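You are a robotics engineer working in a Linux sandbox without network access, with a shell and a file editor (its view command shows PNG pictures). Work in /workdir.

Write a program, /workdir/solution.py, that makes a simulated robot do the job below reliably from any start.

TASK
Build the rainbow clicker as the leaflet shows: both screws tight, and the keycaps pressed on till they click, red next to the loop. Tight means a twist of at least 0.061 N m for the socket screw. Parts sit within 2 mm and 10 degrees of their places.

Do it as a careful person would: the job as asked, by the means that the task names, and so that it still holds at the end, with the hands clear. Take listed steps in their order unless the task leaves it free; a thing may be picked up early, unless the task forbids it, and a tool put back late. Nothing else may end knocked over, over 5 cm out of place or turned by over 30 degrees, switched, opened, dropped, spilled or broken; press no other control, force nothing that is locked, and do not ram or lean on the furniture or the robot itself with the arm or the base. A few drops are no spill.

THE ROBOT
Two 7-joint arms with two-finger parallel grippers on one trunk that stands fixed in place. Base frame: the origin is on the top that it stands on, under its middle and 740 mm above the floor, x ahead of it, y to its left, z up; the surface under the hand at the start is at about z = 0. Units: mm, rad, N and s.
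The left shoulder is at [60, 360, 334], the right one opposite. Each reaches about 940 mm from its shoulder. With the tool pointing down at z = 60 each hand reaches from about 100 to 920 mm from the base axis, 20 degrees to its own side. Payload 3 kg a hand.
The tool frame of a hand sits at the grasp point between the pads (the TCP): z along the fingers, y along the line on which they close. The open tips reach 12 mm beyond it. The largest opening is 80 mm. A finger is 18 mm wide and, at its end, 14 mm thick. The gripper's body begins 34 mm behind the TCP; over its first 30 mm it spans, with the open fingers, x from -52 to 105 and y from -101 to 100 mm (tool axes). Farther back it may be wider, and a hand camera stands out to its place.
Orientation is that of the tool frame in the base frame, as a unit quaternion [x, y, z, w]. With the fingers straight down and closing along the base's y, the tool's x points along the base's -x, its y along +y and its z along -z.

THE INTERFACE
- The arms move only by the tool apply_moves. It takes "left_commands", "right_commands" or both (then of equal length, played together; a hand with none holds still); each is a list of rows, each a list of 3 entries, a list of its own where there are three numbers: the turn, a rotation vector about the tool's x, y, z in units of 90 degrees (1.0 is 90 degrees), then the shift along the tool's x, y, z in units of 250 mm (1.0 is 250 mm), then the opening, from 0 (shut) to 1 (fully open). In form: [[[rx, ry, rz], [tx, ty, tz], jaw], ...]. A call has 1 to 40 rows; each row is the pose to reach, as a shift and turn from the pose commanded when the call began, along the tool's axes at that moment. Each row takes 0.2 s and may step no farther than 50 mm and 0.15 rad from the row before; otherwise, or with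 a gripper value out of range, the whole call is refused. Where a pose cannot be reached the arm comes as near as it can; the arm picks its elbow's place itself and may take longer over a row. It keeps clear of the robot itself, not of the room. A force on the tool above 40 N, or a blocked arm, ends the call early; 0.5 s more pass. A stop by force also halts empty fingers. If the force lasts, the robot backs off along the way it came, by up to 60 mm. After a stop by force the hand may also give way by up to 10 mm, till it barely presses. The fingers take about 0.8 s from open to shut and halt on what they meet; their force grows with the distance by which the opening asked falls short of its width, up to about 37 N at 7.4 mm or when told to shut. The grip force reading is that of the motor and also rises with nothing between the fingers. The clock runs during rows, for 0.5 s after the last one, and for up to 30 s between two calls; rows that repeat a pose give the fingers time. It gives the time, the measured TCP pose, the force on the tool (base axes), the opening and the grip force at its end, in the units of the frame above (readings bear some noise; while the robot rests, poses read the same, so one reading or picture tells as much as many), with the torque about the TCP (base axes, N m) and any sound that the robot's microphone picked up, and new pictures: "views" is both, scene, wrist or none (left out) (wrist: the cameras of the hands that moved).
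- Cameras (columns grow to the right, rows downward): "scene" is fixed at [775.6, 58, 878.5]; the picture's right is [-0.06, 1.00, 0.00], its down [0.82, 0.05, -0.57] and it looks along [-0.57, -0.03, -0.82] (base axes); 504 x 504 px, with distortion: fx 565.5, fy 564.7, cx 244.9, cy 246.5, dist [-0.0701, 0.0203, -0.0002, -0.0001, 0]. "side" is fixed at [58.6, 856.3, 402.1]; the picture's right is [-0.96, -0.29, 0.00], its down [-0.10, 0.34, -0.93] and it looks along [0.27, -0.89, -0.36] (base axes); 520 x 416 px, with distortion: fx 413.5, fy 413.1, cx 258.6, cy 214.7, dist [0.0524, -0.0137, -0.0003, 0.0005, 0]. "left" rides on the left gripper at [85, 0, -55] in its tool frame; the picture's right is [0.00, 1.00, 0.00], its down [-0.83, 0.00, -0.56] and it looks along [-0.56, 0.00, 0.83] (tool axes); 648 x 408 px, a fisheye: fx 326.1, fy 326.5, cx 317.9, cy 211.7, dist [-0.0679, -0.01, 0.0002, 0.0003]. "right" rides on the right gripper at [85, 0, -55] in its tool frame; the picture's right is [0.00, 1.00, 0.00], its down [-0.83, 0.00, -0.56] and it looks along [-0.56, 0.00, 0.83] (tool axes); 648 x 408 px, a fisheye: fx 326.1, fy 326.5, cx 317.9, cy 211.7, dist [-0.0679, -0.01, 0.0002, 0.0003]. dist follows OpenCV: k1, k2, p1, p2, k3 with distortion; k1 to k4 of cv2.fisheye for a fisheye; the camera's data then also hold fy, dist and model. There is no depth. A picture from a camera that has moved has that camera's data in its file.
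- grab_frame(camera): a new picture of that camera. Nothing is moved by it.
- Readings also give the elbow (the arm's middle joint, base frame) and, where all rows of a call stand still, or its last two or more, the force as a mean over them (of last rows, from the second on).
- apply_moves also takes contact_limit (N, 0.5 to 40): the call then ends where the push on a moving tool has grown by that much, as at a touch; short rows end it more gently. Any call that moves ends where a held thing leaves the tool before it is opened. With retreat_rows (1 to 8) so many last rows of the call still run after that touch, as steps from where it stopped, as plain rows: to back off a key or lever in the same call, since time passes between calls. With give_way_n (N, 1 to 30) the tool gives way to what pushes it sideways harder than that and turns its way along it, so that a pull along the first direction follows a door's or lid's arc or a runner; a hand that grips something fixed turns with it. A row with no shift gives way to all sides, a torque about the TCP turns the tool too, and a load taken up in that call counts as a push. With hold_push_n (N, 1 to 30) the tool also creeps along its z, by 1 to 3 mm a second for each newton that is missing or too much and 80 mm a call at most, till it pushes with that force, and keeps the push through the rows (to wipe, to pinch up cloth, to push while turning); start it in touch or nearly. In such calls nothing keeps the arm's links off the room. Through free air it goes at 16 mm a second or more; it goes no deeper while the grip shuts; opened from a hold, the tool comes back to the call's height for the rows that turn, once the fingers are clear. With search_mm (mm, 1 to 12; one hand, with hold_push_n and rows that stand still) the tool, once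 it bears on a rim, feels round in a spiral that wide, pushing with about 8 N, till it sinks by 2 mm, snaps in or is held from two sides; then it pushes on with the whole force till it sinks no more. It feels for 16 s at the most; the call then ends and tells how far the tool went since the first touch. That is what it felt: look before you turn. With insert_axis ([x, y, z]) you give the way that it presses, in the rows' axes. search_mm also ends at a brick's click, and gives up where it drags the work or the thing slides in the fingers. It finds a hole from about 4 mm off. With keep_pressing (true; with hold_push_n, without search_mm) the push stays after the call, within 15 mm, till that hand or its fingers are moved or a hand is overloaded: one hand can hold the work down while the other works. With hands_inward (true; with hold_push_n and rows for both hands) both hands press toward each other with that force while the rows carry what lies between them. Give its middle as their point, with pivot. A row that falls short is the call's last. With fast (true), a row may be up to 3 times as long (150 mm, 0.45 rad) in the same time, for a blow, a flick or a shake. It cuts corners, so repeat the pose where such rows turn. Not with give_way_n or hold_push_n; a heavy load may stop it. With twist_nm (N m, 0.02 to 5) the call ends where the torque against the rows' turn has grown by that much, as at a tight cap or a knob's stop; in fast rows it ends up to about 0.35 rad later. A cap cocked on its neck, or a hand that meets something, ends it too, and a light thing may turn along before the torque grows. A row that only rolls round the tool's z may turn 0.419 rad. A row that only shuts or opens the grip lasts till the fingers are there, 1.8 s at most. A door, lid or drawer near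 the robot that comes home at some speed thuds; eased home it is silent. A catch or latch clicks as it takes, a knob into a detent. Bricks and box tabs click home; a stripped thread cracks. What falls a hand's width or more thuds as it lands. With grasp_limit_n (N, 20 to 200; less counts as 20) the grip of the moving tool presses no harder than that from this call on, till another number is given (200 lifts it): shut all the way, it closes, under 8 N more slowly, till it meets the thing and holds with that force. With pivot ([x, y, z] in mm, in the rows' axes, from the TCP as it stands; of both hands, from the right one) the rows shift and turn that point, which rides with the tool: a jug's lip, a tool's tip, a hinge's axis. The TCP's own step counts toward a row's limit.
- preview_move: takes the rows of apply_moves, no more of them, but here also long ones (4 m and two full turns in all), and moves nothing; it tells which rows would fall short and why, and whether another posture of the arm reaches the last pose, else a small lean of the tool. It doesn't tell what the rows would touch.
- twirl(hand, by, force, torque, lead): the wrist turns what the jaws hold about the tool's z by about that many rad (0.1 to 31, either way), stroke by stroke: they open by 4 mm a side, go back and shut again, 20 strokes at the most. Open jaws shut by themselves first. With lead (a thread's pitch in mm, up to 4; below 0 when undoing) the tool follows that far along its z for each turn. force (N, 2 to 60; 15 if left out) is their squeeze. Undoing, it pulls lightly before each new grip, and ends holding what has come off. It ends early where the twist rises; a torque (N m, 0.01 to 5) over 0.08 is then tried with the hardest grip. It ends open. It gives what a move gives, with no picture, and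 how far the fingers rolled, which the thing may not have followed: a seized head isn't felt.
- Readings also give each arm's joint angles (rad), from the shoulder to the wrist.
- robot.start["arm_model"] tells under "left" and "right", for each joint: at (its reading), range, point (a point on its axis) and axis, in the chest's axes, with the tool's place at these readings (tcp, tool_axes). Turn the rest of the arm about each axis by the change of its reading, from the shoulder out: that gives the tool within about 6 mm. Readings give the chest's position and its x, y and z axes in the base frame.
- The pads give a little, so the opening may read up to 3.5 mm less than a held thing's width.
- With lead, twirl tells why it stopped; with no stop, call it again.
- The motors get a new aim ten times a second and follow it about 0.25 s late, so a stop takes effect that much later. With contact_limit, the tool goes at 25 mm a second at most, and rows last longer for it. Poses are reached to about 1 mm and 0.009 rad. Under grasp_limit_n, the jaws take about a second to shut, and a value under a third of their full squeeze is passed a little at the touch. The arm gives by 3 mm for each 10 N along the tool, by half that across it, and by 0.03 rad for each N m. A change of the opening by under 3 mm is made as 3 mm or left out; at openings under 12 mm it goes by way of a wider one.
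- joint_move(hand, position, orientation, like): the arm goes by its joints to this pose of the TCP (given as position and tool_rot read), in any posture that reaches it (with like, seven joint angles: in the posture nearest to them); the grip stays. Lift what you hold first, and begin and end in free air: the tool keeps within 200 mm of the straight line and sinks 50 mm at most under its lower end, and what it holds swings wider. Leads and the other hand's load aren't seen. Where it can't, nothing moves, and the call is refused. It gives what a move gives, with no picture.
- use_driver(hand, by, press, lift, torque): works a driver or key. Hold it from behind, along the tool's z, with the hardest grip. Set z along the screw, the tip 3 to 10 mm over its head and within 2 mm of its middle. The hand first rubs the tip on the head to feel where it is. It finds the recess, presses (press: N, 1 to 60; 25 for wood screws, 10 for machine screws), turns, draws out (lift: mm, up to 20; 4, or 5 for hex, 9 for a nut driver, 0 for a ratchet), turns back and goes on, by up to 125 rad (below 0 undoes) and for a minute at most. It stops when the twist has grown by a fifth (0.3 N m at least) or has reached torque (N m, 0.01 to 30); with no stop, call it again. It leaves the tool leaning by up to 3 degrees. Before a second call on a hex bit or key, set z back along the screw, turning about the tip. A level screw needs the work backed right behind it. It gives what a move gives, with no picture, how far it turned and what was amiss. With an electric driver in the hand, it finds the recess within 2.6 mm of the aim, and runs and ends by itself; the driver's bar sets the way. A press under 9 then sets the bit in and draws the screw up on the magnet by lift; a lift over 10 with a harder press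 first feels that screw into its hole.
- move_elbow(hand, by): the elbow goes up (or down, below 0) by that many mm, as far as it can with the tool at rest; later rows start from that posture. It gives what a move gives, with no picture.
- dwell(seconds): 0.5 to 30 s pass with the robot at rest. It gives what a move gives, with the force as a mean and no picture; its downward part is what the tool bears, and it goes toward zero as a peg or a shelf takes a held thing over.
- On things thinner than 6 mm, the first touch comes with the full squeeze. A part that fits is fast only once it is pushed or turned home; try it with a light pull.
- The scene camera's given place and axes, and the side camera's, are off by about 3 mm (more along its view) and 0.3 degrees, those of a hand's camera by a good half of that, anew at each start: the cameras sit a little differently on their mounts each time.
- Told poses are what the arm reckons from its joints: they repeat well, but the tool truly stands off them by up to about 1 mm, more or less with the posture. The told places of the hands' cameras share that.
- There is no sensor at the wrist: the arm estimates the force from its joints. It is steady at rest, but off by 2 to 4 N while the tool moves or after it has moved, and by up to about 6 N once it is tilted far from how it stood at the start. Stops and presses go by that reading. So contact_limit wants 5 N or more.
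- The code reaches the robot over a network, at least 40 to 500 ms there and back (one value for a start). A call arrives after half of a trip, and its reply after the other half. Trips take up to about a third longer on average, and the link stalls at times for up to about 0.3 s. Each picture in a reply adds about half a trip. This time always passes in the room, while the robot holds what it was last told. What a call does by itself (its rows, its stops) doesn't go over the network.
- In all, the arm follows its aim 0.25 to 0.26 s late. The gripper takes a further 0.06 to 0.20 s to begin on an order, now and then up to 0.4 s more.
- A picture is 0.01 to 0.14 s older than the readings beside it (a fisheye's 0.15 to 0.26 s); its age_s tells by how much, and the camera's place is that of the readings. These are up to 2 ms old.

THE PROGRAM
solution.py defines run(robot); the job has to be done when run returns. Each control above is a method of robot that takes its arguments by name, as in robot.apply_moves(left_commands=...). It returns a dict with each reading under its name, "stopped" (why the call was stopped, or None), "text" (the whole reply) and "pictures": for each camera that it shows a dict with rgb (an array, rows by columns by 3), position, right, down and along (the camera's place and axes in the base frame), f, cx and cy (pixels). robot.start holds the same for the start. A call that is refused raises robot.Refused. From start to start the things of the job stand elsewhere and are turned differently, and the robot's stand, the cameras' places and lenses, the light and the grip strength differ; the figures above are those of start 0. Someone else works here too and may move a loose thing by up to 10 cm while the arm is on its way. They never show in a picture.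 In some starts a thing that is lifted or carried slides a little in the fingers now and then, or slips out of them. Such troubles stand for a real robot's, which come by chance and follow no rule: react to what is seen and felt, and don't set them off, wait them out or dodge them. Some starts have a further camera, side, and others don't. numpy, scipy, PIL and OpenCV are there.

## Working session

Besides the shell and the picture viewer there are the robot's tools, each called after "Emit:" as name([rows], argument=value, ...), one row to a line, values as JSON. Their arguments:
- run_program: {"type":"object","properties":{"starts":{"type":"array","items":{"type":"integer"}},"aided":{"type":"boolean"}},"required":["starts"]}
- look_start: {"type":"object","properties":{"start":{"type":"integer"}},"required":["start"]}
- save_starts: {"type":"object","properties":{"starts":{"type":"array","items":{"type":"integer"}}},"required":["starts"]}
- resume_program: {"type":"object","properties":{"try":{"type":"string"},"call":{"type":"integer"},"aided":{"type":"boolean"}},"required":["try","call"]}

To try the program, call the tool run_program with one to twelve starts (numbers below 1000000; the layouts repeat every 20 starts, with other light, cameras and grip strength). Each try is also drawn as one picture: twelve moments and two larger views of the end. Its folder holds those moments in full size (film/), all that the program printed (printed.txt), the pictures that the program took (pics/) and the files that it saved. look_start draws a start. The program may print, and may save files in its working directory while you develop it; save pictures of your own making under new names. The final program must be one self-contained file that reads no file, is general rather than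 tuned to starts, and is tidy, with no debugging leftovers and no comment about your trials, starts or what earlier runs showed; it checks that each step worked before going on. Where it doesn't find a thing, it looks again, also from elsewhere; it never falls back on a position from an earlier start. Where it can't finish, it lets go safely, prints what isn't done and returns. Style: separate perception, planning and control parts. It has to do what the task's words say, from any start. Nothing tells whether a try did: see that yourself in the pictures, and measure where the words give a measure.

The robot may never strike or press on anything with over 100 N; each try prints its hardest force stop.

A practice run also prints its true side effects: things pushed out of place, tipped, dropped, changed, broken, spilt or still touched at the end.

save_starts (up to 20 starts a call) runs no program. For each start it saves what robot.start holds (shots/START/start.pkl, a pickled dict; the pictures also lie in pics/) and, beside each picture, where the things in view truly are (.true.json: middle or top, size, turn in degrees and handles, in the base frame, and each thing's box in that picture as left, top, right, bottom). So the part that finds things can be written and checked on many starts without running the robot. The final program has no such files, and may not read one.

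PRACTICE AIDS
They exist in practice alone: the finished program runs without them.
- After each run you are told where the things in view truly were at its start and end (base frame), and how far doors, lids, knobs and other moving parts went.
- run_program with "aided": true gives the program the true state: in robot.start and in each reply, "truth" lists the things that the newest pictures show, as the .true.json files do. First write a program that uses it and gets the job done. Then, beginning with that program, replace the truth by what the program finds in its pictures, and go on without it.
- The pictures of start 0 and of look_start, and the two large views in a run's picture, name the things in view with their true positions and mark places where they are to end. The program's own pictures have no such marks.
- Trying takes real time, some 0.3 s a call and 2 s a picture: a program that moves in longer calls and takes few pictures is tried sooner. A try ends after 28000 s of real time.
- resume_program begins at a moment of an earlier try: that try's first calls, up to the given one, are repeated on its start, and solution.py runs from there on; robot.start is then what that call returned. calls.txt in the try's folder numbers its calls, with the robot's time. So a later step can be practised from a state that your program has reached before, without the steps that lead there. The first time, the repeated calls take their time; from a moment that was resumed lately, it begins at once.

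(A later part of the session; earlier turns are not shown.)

```bash
cd /workdir && cat src/2_scene.py src/3_parts.py
```

```text
# ======================================================================================
# Perception: the kit and what stands round it
# ======================================================================================

MAT_THICKNESS = 8.0
CASE_HEIGHT = 16.0
PLATE_REST = np.array([0.0, 90.0, 15.0])
PLATE_SEAT = 7.5
POCKETS = 26.0 * (np.arange(6) - 2.5)
SCREW_HOLES = (-94.0, 94.0)

PLATE = Shape([("teal", oblong(208, 38, -6, 5), oblong(208, 38, -0.6, 5), oblong(207, 37, 0, 4.5))],
              [square(14.6, 0, x=x) for x in POCKETS] + [ring(2.55, 0, x=x) for x in SCREW_HOLES], 2.5)
LOOP = Shape(marks=[ring(9, 0, x=-111), ring(4.5, 0, x=-111)])


def case_shape(empty_pockets=POCKETS):
    return Shape(marks=[oblong(208, 38, 0, 5)] + [square(14.3, 0, x=x) for x in empty_pockets]
                 + [ring(2.3, 1.5, x=x) for x in SCREW_HOLES], pitch=2.5)


def consensus(views, paint, points):
    """How surely the views that see each point show the paint there, and how many see it."""
    count = sum(view.sees(points) for view in views)
    return sum(view.read(view.paint(paint), points) for view in views) / np.maximum(count, 1), count


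def spot_plate(views, height):
    """The rough pose of the top plate, or None."""
    xs, ys = np.arange(0, 650, 2.0), np.arange(-550, 550, 2.0)
    sure, _ = consensus(views, "teal", lattice(xs, ys, [height]))
    mask = np.uint8(sure.reshape(len(xs), len(ys)).T > 0.45)
    mask = cv2.morphologyEx(mask, cv2.MORPH_CLOSE, np.ones((3, 3)))
    found = []
    for contour in cv2.findContours(mask, cv2.RETR_EXTERNAL, cv2.CHAIN_APPROX_SIMPLE)[0]:
        centre, (length, width), angle = cv2.minAreaRect(np.float32(contour * 2 + [xs[0], ys[0]]))
        if length < width:
            length, width, angle = width, length, angle + 90
        error = np.hypot(length - 208, 2 * (width - 38))
        found.append((error, Pose([*centre, height], leaning(angle * DEG % np.pi - np.pi))))
    error, pose = min(found, key=lambda entry: entry[0], default=(np.inf, None))
    return pose if error < 40 else None


def calibrate(views, shapes, poses):
    """Fits level things and the cameras' mounts to all views together.

    Gives the things' poses and, for each hand, the twist from its camera's told pose to the true one.
    """
    mount_at = {hand: 6 * (len(shapes) + index) for index, hand in enumerate(HANDS)}
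    first_view = 6 * (len(shapes) + len(HANDS))
    slack = np.r_[np.tile([50, 50, 50, 1e-5, 1e-5, 1], len(shapes)),
                  np.tile([0.8] * 3 + [0.005] * 3, len(HANDS)),
                  np.tile([0.4] * 3 + [0.0005] * 3, len(views))]
    expected = np.zeros(len(slack))
    for view in views:
        expected[mount_at[view.hand]:][:3] = view.told.inverse(view.tool(CAMERA_PLACE))
    state = expected.copy()
    for reach in (5, 4, 3, 3, 2, 2, 1.5, 1.5):
        matrix, pull = np.diag(1 / slack ** 2), (expected - state) / slack ** 2
        for number, view in enumerate(views):
            mount, sway = mount_at[view.hand], first_view + 6 * number
            view.camera = view.told.nudged(state[mount:][:6] + state[sway:][:6])
            for index, shape in enumerate(shapes):
                pose = poses[index].nudged(state[6 * index:][:6])
                points, gains, offsets, _ = shape.misfit(view, pose, reach)
                rows = np.zeros((len(offsets), len(state)))
                rows[:, 6 * index:6 * index + 6] = twist_gains(pose, points, gains)
                rows[:, mount:mount + 6] = rows[:, sway:sway + 6] = -twist_gains(view.camera, points, gains)
                weighted = rows.T * robust_weights(offsets, reach)
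                matrix += weighted @ rows
                pull += weighted @ offsets
        state += np.linalg.solve(matrix, pull)
    return ([pose.nudged(state[6 * index:][:6]) for index, pose in enumerate(poses)],
            {hand: state[at:at + 6] for hand, at in mount_at.items()})


def white_balance(views, kit):
    """The gains that make the mat grey in these views."""
    points = kit(lattice(np.arange(-250, 251, 20), [-40, 35, 50, 160], [0]))
    colours = np.vstack([view.read(view.rgb, points)[view.sees(points)] for view in views])
    colours = colours[colours.max(1) <= max(245, np.percentile(colours.max(1), 20))] + 1
    return np.float32(1 / np.median(colours / colours.mean(1, keepdims=True), 0))


LEAFLET_WIDTH, LEAFLET_HEIGHT, LEAFLET_LEAN = 420.0, 305.0, 30 * DEG


def find_leaflet(views, kit):
    """The frame at the middle of the leaflet's foot, with z up along the sheet."""
    def border(inset):
        side = LEAFLET_WIDTH / 2 - inset
        return np.vstack([lattice([0], np.linspace(-200, 200, 21), [inset]),
                          lattice([0], [-side, side], np.linspace(10, 130, 7))])

    def contrast(trial):
        axes = np.array([leaning(yaw, LEAFLET_LEAN) for yaw in trial[:, 2]])
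        places = np.c_[trial[:, :2], np.full(len(trial), kit.p[2] - MAT_THICKNESS)]
        outer, inner = (consensus(views, "wood", border(s * gap) @ axes.transpose(0, 2, 1) + places[:, None])
                        for s in (-1, 1))
        return ((outer[0] - inner[0]) * (outer[1] > 0) * (inner[1] > 0)).mean(1)

    best = np.r_[kit([0, 270, 0])[:2], 0]
    for gap, counts, steps in ((10, (10, 10, 5), (10, 20, 0.07)), (4, (4, 6, 4), (3, 4, 0.015))):
        trials = best + lattice(*[np.arange(-n, n + 1) * step for n, step in zip(counts, steps)])
        best = trials[contrast(trials).argmax()]
    return Pose([*best[:2], kit.p[2] - MAT_THICKNESS], leaning(best[2], LEAFLET_LEAN))


def find_cloths(views, kit):
    """Boxes round the cloths that lie beside the mat."""
    table = kit.p[2] - MAT_THICKNESS
    xs, ys, zs = np.arange(0, 700, 8.0), np.arange(-750, 750, 8.0), table + np.arange(10, 100, 10.0)
    sure, count = consensus(views, "yellow", lattice(xs, ys, zs))
    filled = ((sure > 0.7) & (count >= 2)).reshape(len(xs), len(ys), len(zs))
    mask = cv2.morphologyEx(np.uint8(filled[:, :, 1:3].any(2).T), cv2.MORPH_OPEN, np.ones((3, 3)))
    boxes = []
    for contour in cv2.findContours(mask, cv2.RETR_EXTERNAL, cv2.CHAIN_APPROX_SIMPLE)[0]:
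        if cv2.contourArea(contour) > 40:
            within = cv2.drawContours(np.zeros_like(mask), [contour], 0, 1, -1).T > 0
            top = zs[filled[within].mean(0) > 0.15].max() + 5
            centre, size, angle = cv2.minAreaRect(np.float32(contour * 8 + [xs[0], ys[0]]))
            half = np.array(size) / 2
            boxes.append(Box(Pose([*centre, 0], leaning(angle * DEG)), [*-half, table], [*half, top], 3))
    return boxes


# ======================================================================================
# Perception: the loose parts
# ======================================================================================

class Kind:
    """What all parts of one sort share.

    A part is spotted by its `cues`: paints, each with the least and most area of its patch. `middle`
    and `waist`, where it is gripped, are heights on its axis; a grip on it reads within `widths`. It
    looks the same `faces` times round its axis (0: round) and lies on a level top at the tilts `rests`.
    """

    def __init__(self, name, shape, cues, middle, waist, widths, faces, rests):
        self.name, self.shape, self.cues = name, shape, cues
        self.middle, self.waist, self.widths = UP * middle, UP * waist, widths
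        self.faces, self.rests = faces, np.array(rests) * DEG
        self.corners = np.vstack([corners for _, corners in shape.solids])

    def boxes(self, pose, margin=0.0):
        return [Box(pose, corners.min(0), corners.max(0), margin) for _, corners in self.shape.solids]

    def posed(self, place, axes):
        return Pose(place - axes @ self.middle, axes)

    def standing(self, pose, floor):
        """The pose moved up or down till the part touches a floor."""
        return pose.shifted(UP * (floor - pose(self.corners)[:, 2].min()))


SWITCH = Kind(
    "switch", Shape([("black", square(11.6, 0), square(14, 1.2), square(14, 5)),
                     ("black", square(15.8, 5), square(15.8, 5.8)),
                     ("grey", square(13.9, 5.8), square(13.9, 10.5), square(12, 11.6)),
                     ("stem", square(6.5, 11.6), square(6.5, 15.4)),
                     ("stem", ring(2, 15.4, 8), ring(2, 18.6, 8))], pitch=1.2),
    {"stem": (7, 140), "black": (90, 350)}, middle=9.3, waist=8.0, widths=(11.5, 21.0), faces=4, rests=(0, 100, 123))
SCREW = Kind(
    "screw", Shape([("steel", ring(2.3, 0), ring(2.3, 12)), ("steel", ring(4.05, 12), ring(4.05, 16.8))], pitch=1.0),
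    {"steel": (20, 330)}, middle=10.0, waist=14.4, widths=(3.0, 9.5), faces=0, rests=(80,))
CAPS = [Kind(
    f"{colour} keycap",
    Shape([(colour, square(21, 0, 2.8), square(21.8, 1, 2.8), square(21.1, 11.5, 2.8), square(19, 13, 2.3))]),
    {colour: (130, 950)}, middle=6.5, waist=7.0, widths=(11.0, 29.0), faces=4, rests=(0, 92))
    for colour in CAP_COLOURS]
TOP_PLATE = Kind(
    "top plate", PLATE, {"teal": (2000, 12000)}, middle=-3.0, waist=-3.0, widths=(35.5, 39.0), faces=2, rests=(0,))
DRIVER = Kind(
    "screwdriver", Shape([("steel", ring(2.3, 0), ring(2.3, 45)),
                          ("green", ring(13.5, 45, 6), ring(13.5, 105, 6))], pitch=2.5),
    {"green": (300, 2400)}, middle=75.0, waist=85.0, widths=(21.0, 28.0), faces=6, rests=(90,))


class Part:
    """A part on the table, in a hand or built in."""

    def __init__(self, kind, pose):
        self.kind, self.pose = kind, pose
        self.held = None
        self.built_in = False
        self.measured = False

    @property
    def place(self):
        return self.pose(self.kind.middle)


def triangulate(views, points):
    """The point nearest to the lines of sight from each view to its point."""
    matrix, pull = 5e-3 * np.eye(3), 5e-3 * np.mean(points, 0)
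    for view, point in zip(views, points):
        ray = unit(point - view.camera.p)
        across = np.eye(3) - np.outer(ray, ray)
        matrix, pull = matrix + across, pull + across @ point
    return np.linalg.solve(matrix, pull)


def steel_specks(view, world):
    """The pixels of small colourless things that stand out from their ground."""
    value, ground = view.hsv[..., 2], cv2.medianBlur(np.uint8(np.clip(view.hsv[..., 2], 0, 255)), 31)
    wood = cv2.medianBlur(np.uint8(view.paint("wood") > 0.5), 31)
    return np.uint8(((np.abs(value - ground) > 0.14 * ground + 3) | (wood > 0)) & (view.paint("steel") > 0.5))


def patches(view, paint, areas, world):
    """The places of a view's patches of a paint whose area lies within the given ones."""
    mask = steel_specks(view, world) if paint == "steel" else np.uint8(view.paint(paint) > 0.5)
    for box in world.fixtures if paint not in PAINTS else ():
        cv2.fillConvexPoly(mask, cv2.convexHull(np.int32(np.round(view.project(box.points(3, 1.5))))), 0)
    mask = cv2.morphologyEx(mask, cv2.MORPH_CLOSE, np.ones((3, 3)))
    places = []
    for contour in cv2.findContours(mask, cv2.RETR_EXTERNAL, cv2.CHAIN_APPROX_SIMPLE)[0]:
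        hull = cv2.convexHull(contour)
        moments = cv2.moments(hull)
        if moments["m00"] >= 2:
            place = view.hit(np.array([moments["m10"], moments["m01"]]) / moments["m00"], world.table + 12)
            area = (moments["m00"] + cv2.arcLength(hull, True) / 2) / view.scale(place) ** 2
            if areas[0] < area < areas[1] and -90 < place[0] < 700 and abs(place[1]) < 680:
                places.append(place)
    places = np.reshape(places, (-1, 3))
    return places[~world.hidden(view.camera.p, places)]


def agreed_patches(views, paint, areas, world):
    """Places where views agree on a patch, each with how many do."""
    seen = [(view, place) for view in views for place in patches(view, paint, areas, world)]
    guesses = [place for _, place in seen]
    guesses += [triangulate((a[0], b[0]), (a[1], b[1])) for a, b in itertools.combinations(seen, 2)
                if a[0] is not b[0] and norm(a[1] - b[1]) < 35]
    guesses = np.reshape([guess for guess in guesses if -3 < guess[2] - world.table < 50], (-1, 3))
    fits = np.reshape([ramp(norm(cross(guesses - view.camera.p, unit(place - view.camera.p)), axis=1), 7, 2)
                       for view, place in seen], (len(seen), len(guesses)))
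    found = []
    while fits.any():
        members = np.nonzero(fits[:, fits.sum(0).argmax()])[0]
        backers, places = zip(*(seen[index] for index in members))
        found.append((triangulate(backers, places), len(set(backers))))
        fits[members] = 0
    return found


def sightings(views, kind, world):
    """Where parts of a kind may lie, the surest place first, each with how many views back it."""
    found = []
    for place, count in sorted(((place, count * (0.45 if paint == "black" else 1))
                                for paint, areas in kind.cues.items()
                                for place, count in agreed_patches(views, paint, areas, world)), key=lambda s: -s[1]):
        if all(norm((place - other)[:2]) > 15 for other, _ in found):
            found.append((place, count))
    return found


def attitudes(kind, tilts, spun):
    """Axes for a part at some tilts, toward all headings and, if spun, all round its own axis."""
    period = 360 / kind.faces if kind.faces else 1
    for tilt in tilts:
        if np.sin(tilt) < 0.01:
            yield from (leaning(0, tilt, spin) for spin in np.arange(0, period, 11.25) * DEG)
        else:
            headings = np.arange(0, 360, 30 if spun and kind.faces else 15)
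            spins = np.arange(0, period, 22.5) if spun else [0]
            yield from (leaning(heading, tilt, spin) for heading, spin in lattice(headings, spins) * DEG)


def at_rest(views, kind, pose, world, leeway):
    """The exact pose in which the part lies on the level top there, or None if it is far from one."""
    heading, tilt = np.arctan2(pose.R[1, 2], pose.R[0, 2]), kind.rests[np.abs(kind.rests - pose.tilt).argmin()]
    axes = turn(swing(pose.R[:, 2], UP)) @ pose.R if tilt == 0 else leaning(heading, tilt)
    resting = kind.standing(kind.posed(pose(kind.middle), axes), world.floor(pose(kind.middle)))
    if abs(tilt - pose.tilt) > 11 * DEG * leeway or norm(resting(kind.middle) - pose(kind.middle)) > 2.5 * leeway:
        return None
    return align(views, kind.shape, resting, LEVEL, (2, 1.5))


def fit_part(views, kind, place, world):
    """The pose of a part near a place, and how well the views bear it out."""
    groups = [attitudes(kind, [tilt], False) for tilt in kind.rests]
    propped = world.uneven(place)
    if propped:
        groups += [attitudes(kind, np.array(tilts) * DEG, True) for tilts in ((18, 36), (56, 114))]
    wide, narrow = lattice(*[np.arange(-7.5, 8, 1.5)] * 2, np.arange(-7.5, 8, 2.5)), lattice(*[[-1, -0.5, 0, 0.5, 1]] * 3)
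    fits = []
    for group in groups:
        poses = search(views, kind.shape, [kind.posed(place, axes) for axes in group], wide, keep=8)
        for pose in search(views, kind.shape, poses, narrow, keep=2):
            pose = align(views, kind.shape, pose)
            fits.append((pose, agreement(views, kind.shape, pose)[0] - (0.06 if propped else 0.15)))
            pose = at_rest(views, kind, pose, world, 1 if propped else 2.5)
            if pose:
                fits.append((pose, agreement(views, kind.shape, pose)[0]))
    return max(fits, key=lambda fit: fit[1])
```

```bash
cd /workdir && cat src/4_planning.py
```

```text
# ======================================================================================
# Planning: the model of the room
# ======================================================================================

BASE = Pose()
SWITCH_FRAMES = lattice([-155, -200, -245], [10, 65], [0])
SCREW_STANDS = lattice([-155, -205], [130], [0])
DRIVER_STAND = np.array([235.0, 135.0, 0.0])
SIDE = {"left": 1, "right": -1}
OTHER = {"left": "right", "right": "left"}


class Boxes:
    """Several boxes, laid out for quick distance checks."""

    def __init__(self, boxes):
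        self.p, self.R = np.array([b.pose.p for b in boxes]), np.array([b.pose.R for b in boxes])
        self.half, self.margin = np.array([b.half for b in boxes]), np.array([b.margin for b in boxes])

    def distances(self, points):
        local = np.einsum("nmi,mij->nmj", points[:, None] - self.p, self.R)
        return norm(np.maximum(np.abs(local) - self.half, 0), axis=2) - self.margin

    def gap(self, body, frame, most=20.0):
        """The least room between these boxes and those of a body in a frame; below 0 if they overlap."""
        centres = frame(body.p)
        near = self.distances(centres) - (norm(body.half, axis=1) + body.margin)[:, None] < most
        theirs, mine = np.nonzero(near)
        if not len(mine):
            return most
        pairs = [(centres[theirs], frame.R @ body.R[theirs], body.half[theirs]),
                 (self.p[mine], self.R[mine], self.half[mine])]
        nearest = [centres[theirs]]
        for p, R, half in pairs[::-1] * 2:
            local = np.clip(np.einsum("ni,nij->nj", nearest[-1] - p, R), -half, half)
            nearest.append(p + np.einsum("nij,nj->ni", R, local))
        first, second = (R.transpose(0, 2, 1) for _, R, _ in pairs)
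        axes = unit(np.hstack([first, second, (nearest[-1] - nearest[-2])[:, None],
                               cross(first[:, :, None], second[:, None]).reshape(-1, 9, 3)]) + 1e-7)
        apart = np.abs(np.einsum("nki,ni->nk", axes, pairs[0][0] - pairs[1][0]))
        for _, R, half in pairs:
            apart -= (np.abs(axes @ R) * half[:, None]).sum(2)
        return min(most, (apart.max(1) - body.margin[theirs] - self.margin[mine]).min())


class World:
    """What is known to stand where."""

    def __init__(self, kit, case, leaflet, cloths):
        self.kit, self.case, self.parts = kit, case, []
        self.table = kit.p[2] - MAT_THICKNESS
        self.floors = [Box(BASE, (-2000, -2000, -500), (2000, 2000, self.table)),
                       Box(kit, (-270, -60, -20), (270, 180, 0))]
        self.floors += [Box(BASE, (-104, 262 * side, -20), (155, 458 * side, 0)) for side in (-1, 1)]
        self.scenery = cloths + [Box(leaflet, (0, -LEAFLET_WIDTH / 2, 0),
                                     (150, LEAFLET_WIDTH / 2, LEAFLET_HEIGHT), 6)]
        self.robot = [Box(BASE, (-22, -22, -20), (22, 22, 25), 32), Box(BASE, (-120, -25, 40), (68, 25, 107), 6),
                      Box(Pose(UP * 107, leaning(np.pi, 17 * DEG)), (0, 0, 0), (0, 0, 700), 26)]
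        for side in (-1, 1):
            self.robot += [Box(BASE, (60, 360 * side, 0), (60, 360 * side, 340), 68),
                           Box(BASE, (-95, 265 * side, 0), (60, 455 * side, 40))]
        self.fixtures = ([Box(kit, at - (11, 11, 0), at + (11, 11, 4), 0.5) for at in SWITCH_FRAMES]
                         + [Box(kit, at - (7, 7, 0), at + (7, 7, 12), 0.5) for at in SCREW_STANDS]
                         + [Box(kit, (x - 4, 65, 0), (x + 4, 115, 9), 0.5) for x in (-52, 52)]
                         + [Box(kit, (-64, -25, 0), (64, 25, 9), 0.5), Box(kit, (-120, -10, 0), (120, 10, 16)),
                            Box(kit, DRIVER_STAND - (11, 11, 0), DRIVER_STAND + (11, 11, 36), 1)])

    def floor(self, points):
        """The height of the table, mat or base plate at some places."""
        below = np.asarray(points, float) * [1, 1, 0] + UP * (self.table - 1)
        return np.max([np.where(box.distance(below) > 0, self.table, box.pose.p[2] + box.half[2])
                       for box in self.floors], 0)

    def uneven(self, place):
        """Whether there is a step or a fixture near a place that a part could lean on."""
        heights = self.floor(place + ring(16, 0))
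        return np.ptp(heights) > 1.5 or any(box.distance(place) < 16 for box in self.fixtures + self.scenery)

    def obstacles(self, but=()):
        boxes = self.scenery + self.robot + self.fixtures + [Box(self.case, (-104, -19, -16), (104, 19, 0), 0.5)]
        for part in self.parts:
            if part.held is None and part not in but:
                boxes += part.kind.boxes(part.pose, 1 if part.measured else 4)
        return boxes

    def hidden(self, eye, points, boxes=None):
        return np.any([box.hides(eye, points) for box in boxes or self.scenery + self.robot], 0)


# ======================================================================================
# Planning: arms and routes
# ======================================================================================

class Chain:
    """The joints of one arm."""

    def __init__(self, model, chest):
        self.zero = np.array(model["at"])
        self.low, self.high = np.array(model["range"]).T
        self.points, self.axes = chest(model["point"]), unit(model["axis"] @ chest.R.T)
        self.tool = chest @ Pose(model["tcp"], turn(turn_vector(np.transpose(model["tool_axes"]))))

    def forward(self, joints):
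        """The tool's pose, and a point and the direction of each joint's axis."""
        R, p, points, axes = np.eye(3), np.zeros(3), [], []
        for point, axis, angle in zip(self.points, self.axes, joints - self.zero):
            points.append(R @ point + p)
            axes.append(R @ axis)
            R = R @ turn(axis * angle)
            p = points[-1] - R @ point
        return Pose(p, R) @ self.tool, np.array(points), np.array(axes)

    def spare(self, joints):
        """How far the joint that is nearest to a limit stands from it."""
        return np.minimum(joints - self.low, self.high - joints).min()

    def strain(self, joints):
        """How awkward a posture is: a twisted wrist, a stretched arm or a joint near its limit."""
        return (8 * ramp(abs(joints[4]), 0.6, 1.6) + 4 * abs(joints[2]) + 30 * ramp(joints[3], 2.1, 0.8)
                + 8 * ramp(self.spare(joints), 0.3, 0))

    def solve(self, target, joints, steps=8, easing=0):
        """Joints near the given ones that reach the target, or None.

        In the first `easing` steps the elbow also moves to keep joints off their limits.
        """
        for step in range(steps):
            tool, points, axes = self.forward(joints)
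            error = np.r_[(target.p - tool.p) / 300, cv2.Rodrigues(target.R @ tool.R.T)[0][:, 0]]
            if step >= easing and norm(error) < 2e-3:
                return joints
            jacobian = np.vstack([cross(axes, tool.p - points).T / 300, axes.T])
            inverse = jacobian.T @ np.linalg.inv(jacobian @ jacobian.T + 1e-3 * np.eye(6))
            change = inverse @ error
            if step < easing:
                wish = ramp(joints - self.low, 0.5, 0) - ramp(self.high - joints, 0.5, 0)
                wish[2] -= 0.3 * joints[2]
                change += 0.4 * (wish - inverse @ (jacobian @ wish))
            joints = np.clip(joints + change / max(1, norm(change) / 0.6), self.low, self.high)
        return None

    def follow(self, poses, joints):
        """The joints along a run of close poses, or None if one of them comes to a limit."""
        track, least = [], min(0.06, self.spare(joints) - 0.02)
        for pose in poses:
            reached = self.solve(pose, joints)
            if reached is None or self.spare(reached) < least or np.abs(reached - joints).max() > 0.6:
                return None
            track.append(joints := reached)
        return track

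    def postures(self, target):
        """Ways to reach a pose: with the wrist behind the hand and, near the shoulder, beyond it."""
        out = target([0, 0, -207]) - self.points[0]
        if norm(out) > 805:
            return
        aim = np.arctan2(out[1], out[0]) * np.sign(self.axes[0, 2])
        wrists = [(0.0, 0.6)] + ([(2.5, -0.3), (-2.5, -0.3)] if norm(out[:2]) < 320 else [])
        for roll, bend in wrists:
            seed = np.array([aim, 0.2, 0.0, 2.5, roll, bend, -0.8])
            tool, _, axes = self.forward(seed)
            spin = turn_vector(target.R @ tool.R.T @ turn(swing(target.R[:, 2], tool.R[:, 2])))
            seed[6] += spin @ target.R[:, 2] * (axes[6] @ tool.R[:, 2])
            joints = self.solve(target, seed, steps=24, easing=16)
            if joints is not None and self.spare(joints) > 0.08:
                yield joints

    def balls(self, joints):
        """Centres and radii of balls that cover the arm from the hand to the shoulder."""
        tool, points, _ = self.forward(joints)
        centres = np.vstack([tool([[0, 0, -135], [0, 0, -205]]), np.linspace(points[4], points[3], 6),
                             np.linspace(points[2], points[1], 4)])
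        return centres, np.r_[55, 60, 65, [75] * 9]


def hand_body(opening, load=None):
    """The boxes of a hand, and of the part that it holds, in the tool's frame."""
    camera = Pose(CAMERA_PLACE, turn([0, -34 * DEG, 0]))
    return Boxes(finger_boxes(BASE, opening) + (load.kind.boxes(load.held) if load else []) + [
        palm_box(BASE), Box(BASE, (-32, -101, -110), (32, 101, -60), 1),
        Box(BASE, (-52, -25, -79), (-27, 25, -41), 0.5), Box(BASE, (20, -12, -100), (88, 12, -68), 1),
        Box(camera, (-8, -14, -25), (19.5, 14, -3), 1)])


def between(start, end, long_way=False, reach=45.0, twist=0.14):
    """Close poses from one tool pose up to another. The long way turns round the other way."""
    leans = [swing(-UP, pose.R[:, 2]) for pose in (start, end)]
    first, last = (turn(-lean) @ pose.R for lean, pose in zip(leans, (start, end)))
    yaw = Pose(R=last @ first.T).yaw
    yaw -= long_way * np.copysign(2 * np.pi, yaw)
    count = int(max(norm(end.p - start.p) / reach, (abs(yaw) + norm(leans[1] - leans[0])) / twist)) + 1
    return [Pose(start.p + (end.p - start.p) * share,
                 turn(leans[0] + (leans[1] - leans[0]) * share) @ turn(UP * yaw * share) @ first)
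            for share in np.arange(1, count + 1) / count]


def raised(pose, height):
    return pose.shifted(UP * max(0.0, height - pose.p[2]))


def parking(hand):
    return Pose([380, 540 * SIDE[hand], 430], tool_axes(0))


class Option:
    """One way to do something: a hand goes to the first of the poses, then on through the others."""

    def __init__(self, cost, hand, poses, opening=None):
        self.cost, self.hand, self.poses, self.opening = cost, hand, poses, opening


class Route:
    """Legs of close poses; with a posture, the arm then goes by its joints to `onward`."""

    def __init__(self, legs, onward=None, posture=None):
        self.legs, self.onward, self.posture = legs, onward, posture


class Planner:
    """Finds ways for one arm through the world while the other is parked."""

    def __init__(self, chains, world):
        self.chains, self.world = chains, world
        self.parked = {}
        for hand, chain in chains.items():
            centres, radii = chain.balls(next(chain.postures(parking(hand))))
            self.parked[hand] = [Box(BASE, c, c, r) for c, r in zip(centres, radii)]
            self.parked[hand].append(Box(parking(hand), (-52, -101, -110), (113, 101, 12), 10))

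    def room(self, hand, but=()):
        return Boxes(self.world.floors + self.world.obstacles(but) + self.parked[OTHER[hand]])

    def track(self, hand, poses, joints, room, leeway=0.0):
        """The joints along a run of close poses, if the arm's links get through it freely."""
        track = self.chains[hand].follow(poses, joints)
        if track and all(self.link_gap(hand, step, room) >= leeway for step in track):
            return track
        return None

    def link_gap(self, hand, joints, room):
        centres, radii = self.chains[hand].balls(joints)
        return (room.distances(centres[:7]).min(1) - radii[:7]).min()

    @staticmethod
    def onward(poses):
        return [poses[0]] + [p for a, b in zip(poses, poses[1:]) for p in between(a, b, twist=0.3)]

    def postures(self, hand, poses):
        """The postures from which an arm can go through the poses."""
        room = self.room(hand)
        for joints in self.chains[hand].postures(poses[0]):
            if self.track(hand, self.onward(poses), joints, room) is not None:
                yield joints

    def reaches(self, hand, poses):
        return next(self.postures(hand, poses), None) is not None

    def detours(self, hand, start, goal):
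        """Corners of ways from the start to the goal, lowest first."""
        yield []
        lowest = max(start.p[2], goal.p[2])
        heights = [lowest + 1] + [h for h in (100, 160, 240, 340, 430) if h > lowest + 20]
        for height in heights:
            yield [raised(start, height), raised(goal, height)]
        for height in [h for h in heights if h > 150]:
            ends = [raised(pose @ Pose([0, 0, -40]), height) for pose in (start, goal)]
            for axes in (goal.R, start.R, tool_axes(0)):
                yield [ends[0], Pose([400, 100 * SIDE[hand], height], axes), ends[1]]

    def routes(self, option, posture, start, joints, body):
        """Free routes to an option's first pose that leave the arm near the wanted posture."""
        hand, goal = option.hand, option.poses[0]
        room = self.room(hand)
        gaps = [room.gap(body, pose) - 0.5 for pose in (start, goal)]
        leeway = min(0, self.link_gap(hand, joints, room)) - 3

        def free(pose):
            needed = min(10, *(gap + 0.1 * norm(pose.p - end.p) for gap, end in zip(gaps, (start, goal))))
            return room.gap(body, pose, 10) >= needed

        for corners, long_way in itertools.product(self.detours(hand, start, goal), (False, True)):
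            stops = [start, *corners, goal]
            spans = [(a, b, long_way and index == max(0, len(stops) - 3))
                     for index, (a, b) in enumerate(zip(stops, stops[1:]))]
            path = [pose for span in spans for pose in between(*span, twist=0.3)]
            track = self.track(hand, path + self.onward(option.poses), joints, room, leeway)
            if track and np.abs(track[len(path)] - posture).max() < 1.0:
                if all(free(pose) for span in spans for pose in between(*span, reach=15)):
                    yield Route([between(*span) for span in spans])

    def changes(self, option, posture, start, joints, body):
        """A route that rises into free air and takes up the posture above the option's first pose."""
        hand = option.hand
        room = self.room(hand)

        def ascent(pose, joints):
            leeway, needed = min(0, self.link_gap(hand, joints, room)) - 3, min(2, room.gap(body, pose) - 0.5)
            for height, back in lattice([300, 220], [0, 80, 160]):
                corner = pose @ Pose([0, 0, -back])
                path = between(pose, corner) + between(corner, raised(corner, height))
                track = self.track(hand, path, joints, room, leeway)
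                if track and all(room.gap(body, step) > needed for step in path):
                    return path, track[-1]
            return None, None

        (rise, _), (fall, above) = ascent(start, joints), ascent(option.poses[0], posture)
        if rise and fall:
            yield Route([rise], fall[-1], above)

    def looks(self, point, opening, but=(), sides=(-1, 1)):
        """Options for seeing a point from close by, from two sides."""
        obstacles = self.world.obstacles(but)
        room, body = Boxes(self.world.floors + obstacles), hand_body(opening)
        for yaw, tilt, far in lattice(np.arange(0, 360, 30) * DEG, np.array([15, 30, 45]) * DEG, [1, 1.4, 2]):
            axes = tool_axes(yaw, tilt)
            poses = [Pose(point - axes @ (CAMERA_PLACE + far * np.array([-70, 50 * side, 110])), axes)
                     for side in sides]
            if min(room.gap(body, pose) for pose in poses) > 12:
                blind = sum(self.world.hidden(pose(CAMERA_PLACE), point) for pose in poses)
                cost = 100 * blind + 40 * (far - 1) + 10 * tilt
                yield from (Option(cost, hand, poses, opening) for hand in HANDS)

    def overviews(self, hand, yaw, tilt):
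        """Options for seeing the case and the top plate together."""
        room, body = self.room(hand), hand_body(80)
        for aside, far, along in lattice([0, -0.3, 0.3], [180, 220, 270], [0, -60, 60]):
            axes = tool_axes(yaw + aside, tilt)
            pose = Pose(self.world.kit([along, 45, 16]) - axes @ (CAMERA_PLACE + far * unit([-1.0, 0, 2])), axes)
            if room.gap(body, pose) > 15:
                yield Option(30 * abs(aside) + 0.2 * far + 0.1 * abs(along), hand, [pose], 80.0)
```

```bash
cd /workdir && cat src/6_control.py src/7_job.py dev/hooks.py dev/x_inspect.py dev/dv.py dev/ed.py
```

```text
# ======================================================================================
# Control
# ======================================================================================

class Setback(Exception):
    """A step did not work out; it may when tried anew."""


class Arm:
    """Commands to one arm, and its newest readings."""

    def __init__(self, robot, hand):
        self.robot, self.hand, self.reply = robot, hand, robot.start
        self.opening = min(80.0, self.width)
        self.load = None
        self.mount, self.gains = np.zeros(6), np.ones(3, np.float32)

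    def reading(self, name):
        return np.array(self.reply[f"{self.hand}_{name}"], float)

    @property
    def pose(self):
        return Pose(self.reading("position"), Rotation.from_quat(self.reading("tool_rot")).as_matrix())

    @property
    def joints(self):
        return self.reading("joint angles")

    @property
    def width(self):
        return float(self.reading("grip_width"))

    @property
    def lift(self):
        """The upward force on the tool."""
        return self.reading("contact_force")[2]

    def rows(self, steps):
        """Poses in the frame of the pose last commanded, as rows whose turns run on without a jump."""
        rows, last = [], np.zeros(3)
        for step in steps:
            vector = turn_vector(step.R)
            last = min((vector + k * 2 * np.pi * unit(vector) for k in (0, -1, 1)), key=lambda v: norm(v - last))
            rows.append([(last / (90 * DEG)).tolist(), (step.p / 250).tolist(), self.opening / 80])
        return {f"{self.hand}_commands": rows}

    def play(self, steps, **options):
        self.reply = self.robot.apply_moves(**self.rows(steps), **options)
        return self.reply["stopped"]

    def run(self, poses, **options):
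        """Goes through close poses in free air."""
        origin = self.pose
        while poses:
            steps = [origin.inverse @ pose for pose in poses[:40]]
            steps = list(itertools.takewhile(lambda step: norm(turn_vector(step.R)) < 3, steps))
            stopped = self.play(steps, **options)
            if stopped:
                raise Setback(f"the {self.hand} arm was stopped: {stopped}")
            origin, poses = poses[len(steps) - 1], poses[len(steps):]
        miss = self.pose.twist_to(origin)
        if norm(miss[:3]) > 8 or norm(miss[3:]) > 0.08:
            raise Setback(f"the {self.hand} arm fell short")

    def follow(self, legs):
        """Goes along legs, resting at the corners; an empty hand turns twice as fast."""
        poses = []
        for leg in legs:
            brisk = self.load is None and norm(leg[-1].p - leg[0].p) < 25 * len(leg)
            poses += poses[-1:] + (leg[::-2][::-1] if brisk else leg)
        self.run(poses, fast=self.load is None)

    def move(self, target, reach=45.0):
        self.run(between(self.pose, target, reach=reach))

    def settle(self, target, tolerance=0.3, reach=45.0):
        """Goes to a pose and takes out what friction leaves of the error."""
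        self.move(target, reach)
        for _ in range(4):
            miss = self.pose.twist_to(target)
            if np.abs(miss[:3]).max() <= tolerance and np.abs(miss[3:]).max() < 0.012:
                break
            self.play([BASE.nudged(0.7 * miss)])

    def change_posture(self, target, posture):
        try:
            self.reply = self.robot.joint_move(hand=self.hand, position=target.p.tolist(), like=posture.tolist(),
                                               orientation=Rotation.from_matrix(target.R).as_quat().tolist())
        except self.robot.Refused:
            return False
        if self.reply["stopped"]:
            raise Setback(f"the {self.hand} arm was stopped: {self.reply['stopped']}")
        return True

    def raise_elbow(self):
        self.reply = self.robot.move_elbow(hand=self.hand, by=60)

    def can_pass(self, poses):
        """Asks the robot whether its own joints and links let the tool through these poses."""
        origin = self.pose.inverse
        steps = [origin @ pose for pose in poses[::-(len(poses) // 20 + 1)][::-1]]
        try:
            reply = self.robot.preview_move(**self.rows(steps))
        except self.robot.Refused:
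            return False
        return f"{self.hand} hand would fall short" not in reply

    def grip(self, opening):
        self.opening = opening
        self.play([BASE])

    def look(self):
        self.play([BASE], views="wrist")
        return self.corrected(View(self.reply["pictures"][self.hand], self.hand, self.pose, self.width))

    def corrected(self, view):
        view.correct(self.mount, self.gains)
        return view


class Pilot:
    """Takes the arms to where the planner's options begin, one arm at a time."""

    def __init__(self, arms, planner, active):
        self.arms, self.planner, self.active = arms, planner, active

    def effort(self, option):
        arm = self.arms[option.hand]
        twist = norm(arm.pose.twist_to(option.poses[0])[3:])
        return option.cost + 2 * twist + (12 if self.active not in (None, option.hand) else 0)

    def take(self, options, what):
        """Goes to the first pose of the best option that can be reached, and gives that option."""
        order = itertools.count()
        queue = sorted((self.effort(option), next(order), option, None, False)
                       for option in options if self.arms[OTHER[option.hand]].load is None)
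        while queue:
            cost, _, option, posture, anew = heapq.heappop(queue)
            if posture is None:
                for posture, anew in itertools.product(self.planner.postures(option.hand, option.poses), (0, 1)):
                    extra = self.planner.chains[option.hand].strain(posture) + 12 * anew
                    heapq.heappush(queue, (cost + extra, next(order), option, posture, anew))
            elif (not anew or self.change_posture(option, posture)) and self.travel(option, posture):
                return option
        raise Setback(f"found no way to {what}")

    def plans(self, finder, option, posture):
        arm = self.arms[option.hand]
        body = hand_body(arm.width if arm.load else option.opening or arm.opening, arm.load)
        for route in itertools.islice(finder(option, posture, arm.pose, arm.joints, body), 3):
            if self.active == OTHER[option.hand]:
                self.park()
            yield route

    def travel(self, option, posture):
        arm = self.arms[option.hand]
        for route in self.plans(self.planner.routes, option, posture):
            if arm.can_pass(sum(route.legs, []) + self.planner.onward(option.poses)):
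                self.active = option.hand
                if arm.load is None:
                    arm.opening = option.opening or arm.opening
                arm.follow(route.legs)
                if abs(arm.joints[2]) > abs(posture[2]) + 0.55:
                    arm.raise_elbow()
                return True
        return False

    def change_posture(self, option, posture):
        arm = self.arms[option.hand]
        for route in self.plans(self.planner.changes, option, posture):
            self.active = option.hand
            if norm(arm.pose.p - route.legs[-1][-1].p) > 10:
                arm.follow(route.legs)
            if arm.change_posture(route.onward, route.posture):
                return True
        return False

    def park(self):
        """Takes the arm that is out back to its side, in its usual posture."""
        if self.active:
            arm, target = self.arms[self.active], parking(self.active)
            self.take([Option(0, arm.hand, [target])], "park")
            usual = next(self.planner.chains[arm.hand].postures(target))
            if np.abs(arm.joints - usual).max() > 0.3:
                arm.change_posture(target, usual)
            self.active = None


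# ======================================================================================
# The job
# ======================================================================================

# Camera places (for the left hand) and tilts from which the whole table is seen.
SURVEY = [(400, 400, 380, 34), (270, 300, 370, 42), (270, 150, 370, 48), (400, 110, 380, 32)]


class Job:
    def __init__(self, robot):
        self.arms = {hand: Arm(robot, hand) for hand in HANDS}
        chest = Pose(robot.start["chest position"], turn(turn_vector(np.transpose(robot.start["chest axes"]))))
        self.chains = {hand: Chain(robot.start["arm_model"][hand], chest) for hand in HANDS}
        self.world = self.planner = self.pilot = None

    # ---- Getting to know the table

    @staticmethod
    def survey_poses(hand):
        for x, y, z, tilt in SURVEY:
            axes = tool_axes(0, tilt * DEG)
            yield Pose([x, y * SIDE[hand], z] - axes @ CAMERA_PLACE, axes)

    def first_survey(self):
        for arm in self.arms.values():
            above = raised(arm.pose, 345)
            arm.follow([between(arm.pose, above), between(above, parking(arm.hand))])
        views = []
        for hand in ("left", "right"):
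            for pose in self.survey_poses(hand):
                self.arms[hand].move(pose)
                views.append(self.arms[hand].look())
            if hand == "left":
                self.arms[hand].move(parking(hand))
        return views

    def fit_kit(self, views, plate, case):
        """Measures the kit and the cameras, and builds the model of the room from that."""
        (plate, case), mounts = calibrate(views, [PLATE, case_shape()], [plate, case])
        kit = Pose([*case.p[:2], (case.p[2] - CASE_HEIGHT + plate.p[2] - PLATE_REST[2]) / 2], leaning(case.yaw))
        for hand, arm in self.arms.items():
            own = [view for view in views if view.hand == hand]
            arm.mount, arm.gains = mounts[hand], arm.gains * white_balance(own, kit)
            for view in own:
                arm.corrected(view)
        return kit, plate, case

    def learn_table(self):
        views = self.first_survey()
        plate = spot_plate(views, 18)
        plate = search(views, PLATE, [plate], lattice(*[np.arange(-4, 5)] * 2, np.arange(-8, 9, 2)))[0]
        kit, plate, case = self.fit_kit(views, plate, plate @ Pose(UP * CASE_HEIGHT - PLATE_REST))
        scenery = find_leaflet(views, kit), find_cloths(views, kit)
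        self.furnish(World(kit, case, *scenery), plate, "right")
        close = []
        for hand in ("right", "left"):
            for yaw, tilt in ((0, 0), (-80, 10), (0, 40), (90, 0), (170, 10)):
                try:
                    self.pilot.take(self.planner.overviews(hand, -SIDE[hand] * yaw * DEG, tilt * DEG), "see the kit")
                    close.append(self.arms[hand].look())
                except Setback:
                    continue
        kit, plate, case = self.fit_kit(views + close, plate, case)
        self.furnish(World(kit, case, *scenery), plate, self.pilot.active)
        return views + close

    def furnish(self, world, plate, active):
        world.parts = [Part(TOP_PLATE, plate), Part(DRIVER, world.kit @ Pose(DRIVER_STAND))]
        self.world, self.planner = world, Planner(self.chains, world)
        self.pilot = Pilot(self.arms, self.planner, active)


# ---- practice hooks
import pickle, time, sys, traceback
np.set_printoptions(precision=2, suppress=True, linewidth=200)
_log = open('log.txt', 'w'); _S = dict(t=0., n=0, truth=None, t0=time.time(), job=None)
def log(*a): print(f"{_S['t']:6.1f}", *[round(float(x), 2) if isinstance(x, (float, np.floating)) else x for x in a], file=_log, flush=True)
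def P(p): return f"{p.p.round(2)} y{p.yaw/DEG:.1f} t{p.tilt/DEG:.1f}" if p else None
def hook(cls, name):
    def deco(f):
        g = getattr(cls, name) if cls else globals()[name]
        w = lambda *a, **k: f(g, *a, **k)
        setattr(cls, name, w) if cls else globals().__setitem__(name, w)
    return deco
@hook(Arm, 'play')
def _(f, s, *a, **k):
    r = f(s, *a, **k); _S['t'] = s.reply['time_s']
    if r or s.reply.get('heard'): log('   STOP' if r else '   HEARD', s.hand, r, s.reply.get('heard'), s.reading('contact_force'), s.width)
    return r
@hook(Arm, 'look')
def _(f, s):
    v = f(s); v.n = _S['n']; _S['n'] += 1; v.truth = _S['truth'] = s.reply.get('truth'); w = _S['job'].world
    pickle.dump(dict(pic=v.picture, hand=s.hand, p=s.pose.p, R=s.pose.R, width=s.width, mount=s.mount, gains=s.gains, truth=v.truth, t=_S['t'],
                     kit=w and (w.kit.p, w.kit.R), case=w and (w.case.p, w.case.R), q=s.joints, held=s.load and (s.load.kind.name, s.load.held.p, s.load.held.R)), open(f'v{v.n:03d}.pkl', 'wb'))
    return v
@hook(Arm, 'can_pass')
def _(f, s, poses):
    g = s.robot.preview_move; box = []
    class Spy:
        Refused = s.robot.Refused
        def preview_move(_, **k):
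            try: box.append(g(**k))
            except Exception as e: box.append(dict(text=repr(e))); raise
            return box[-1]
    real = s.robot; s.robot = Spy()
    try: r = f(s, poses)
    finally: s.robot = real
    if not r: log('   preview no', s.hand, P(poses[-1]), box[-1]['text'][27:130].replace('\n', ' '))
    return r
@hook(Arm, 'change_posture')
def _(f, s, target, q):
    q0 = s.joints; r = f(s, target, q); _S['t'] = s.reply['time_s']; log('   posture', s.hand, r, q0, q, s.joints); return r
@hook(Pilot, 'take')
def _(f, s, options, what):
    t = time.process_time(); o = f(s, options, what)
    log('  take', what, o.hand, f'c{o.cost:.0f}', P(o.poses[-1]), s.arms[o.hand].joints, f'cpu{time.process_time()-t:.1f}'); return o
@hook(Job, '__init__')
def _(f, s, robot): f(s, robot); _S['job'] = s
@hook(Arm, 'raise_elbow')
def _(f, s):
    q0 = s.joints; p0 = s.pose; f(s); _S['t'] = s.reply['time_s']; log('   elbow', q0[2], s.joints[2], p0.twist_to(s.pose)[:3])
def run(robot):
    job = Job(robot); views = job.learn_table(); W = job.world
    log('kit', P(W.kit), {h: a.mount for h, a in job.arms.items()})
    T = []
    for v in views:
        for t in v.truth:
            if t['name'] in ('key switch', 'keycap', 'socket screw') and all(norm(np.subtract(t['centre'], u['centre'])) > 8 for u in T): T.append(t)
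    T.sort(key=lambda t: -t['centre'][1])
    parts = [Part({'key switch': SWITCH, 'keycap': CAPS[0], 'socket screw': SCREW}[t['name']], Pose(t['centre'] - 8 * UP)) for t in T]
    W.parts += parts; out = []
    for t, p in zip(T, parts):
        try:
            o = job.pilot.take(job.planner.looks(np.array(t['centre']), 40., [p]), t['name']); a = job.arms[o.hand]
            v = a.look(); a.move(o.poses[1]); w = a.look(); out.append((t, v.n, w.n))
        except Setback as e: log('SETBACK', e)
    pickle.dump(out, open('pairs.pkl', 'wb')); job.pilot.park(); log('real', time.time() - _S['t0'])
import glob,pickle,sys,time
exec(compile(''.join(open(f).read() for f in sorted(glob.glob('/workdir/src/*.py'))),'sol','exec'))
np.set_printoptions(precision=2,suppress=True,linewidth=170)
def old(f):
    d=pickle.load(open(f,'rb'));v=View(d['pic'],d['hand'],Pose(d['p'],d['R']),d['width']);v.d=d;return v
def save(im,f='/workdir/pics/a.png'): im=np.clip(im,0,255).astype(np.uint8);cv2.imwrite(f,np.ascontiguousarray(im[...,::-1]) if im.ndim==3 else im)
def mont(ims,c):
    ims=list(ims)+[ims[0]*0]*(-len(ims)%c);save(np.vstack([np.hstack(ims[i:i+c]) for i in range(0,len(ims),c)]))
def drawbox(im,v,b,col=(255,0,0)):
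    P=b.points()
    for i in range(8):
        for k in (1,2,4):
            if not i&k: cv2.polylines(im,[np.int32(v.project(np.linspace(P[i],P[i|k],12)))],False,col)
def crop(v,c,items=(),r=18,n=240,text='',gain=True):
    uv=v.project(c);h=r*v.scale(c);k=n/(2*h);M=np.float32([[k,0,n/2-k*uv[0]],[0,k,n/2-k*uv[1]]])
    im=cv2.warpAffine(v.rgb,M,(n,n),flags=cv2.INTER_CUBIC)
    if gain: im=im*min(3,200/np.percentile(im,97))
    im=np.clip(im,0,255).astype(np.uint8)
    for sh,p in items:
        for _,_,px,_ in sh.lines(v,p,sh.hulls(v,p)):
            for q in px: cv2.circle(im,tuple(np.int32(np.round((q-uv)*k+n/2))),1,(255,0,255),-1)
    cv2.putText(im,text,(2,12),0,.42,(255,255,0));return im
def ld(d,n):
    x=pickle.load(open(f'{d}/v{n:03d}.pkl','rb'));v=View(x['pic'],x['hand'],Pose(x['p'],x['R']),x['width']);v.correct(x['mount'],x['gains']);v.d=x;v.n=n;return v
def wld(d,n):
    x=ld(d,n).d;kit=Pose(*x['kit']);cal={}
    for f in sorted(glob.glob(d+'/v*.pkl'))[::-1]:
        y=pickle.load(open(f,'rb'));cal.setdefault(y['hand'],(y['mount'],y['gains']))
        if len(cal)==2:break
    V=[ld(d,k) for k in range(2*len(SURVEY))]
    for v in V:v.correct(*cal[v.hand])
    return World(kit,Pose(*x['case']),find_leaflet(V,kit),find_cloths(V,kit)),V
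MID={'switch':9.3,'screw':8.5}
import glob
def rep(old,new,count=1):
    hits=[f for f in glob.glob('/workdir/src/*.py') if old in open(f).read()]
    assert len(hits)==1,(len(hits),old[:80])
    s=open(hits[0]).read();assert count==0 or s.count(old)==count,(s.count(old),old[:80]);open(hits[0],'w').write(s.replace(old,new))
def span(start,end,new):
    """replace from start up to (not including) end"""
    hits=[f for f in glob.glob('/workdir/src/*.py') if start in open(f).read()]
    assert len(hits)==1,(len(hits),start)
    s=open(hits[0]).read();assert s.count(start)==1,start;a=s.index(start);b=s.index(end,a+len(start)) if end else len(s);open(hits[0],'w').write(s[:a]+new+s[b:])
```

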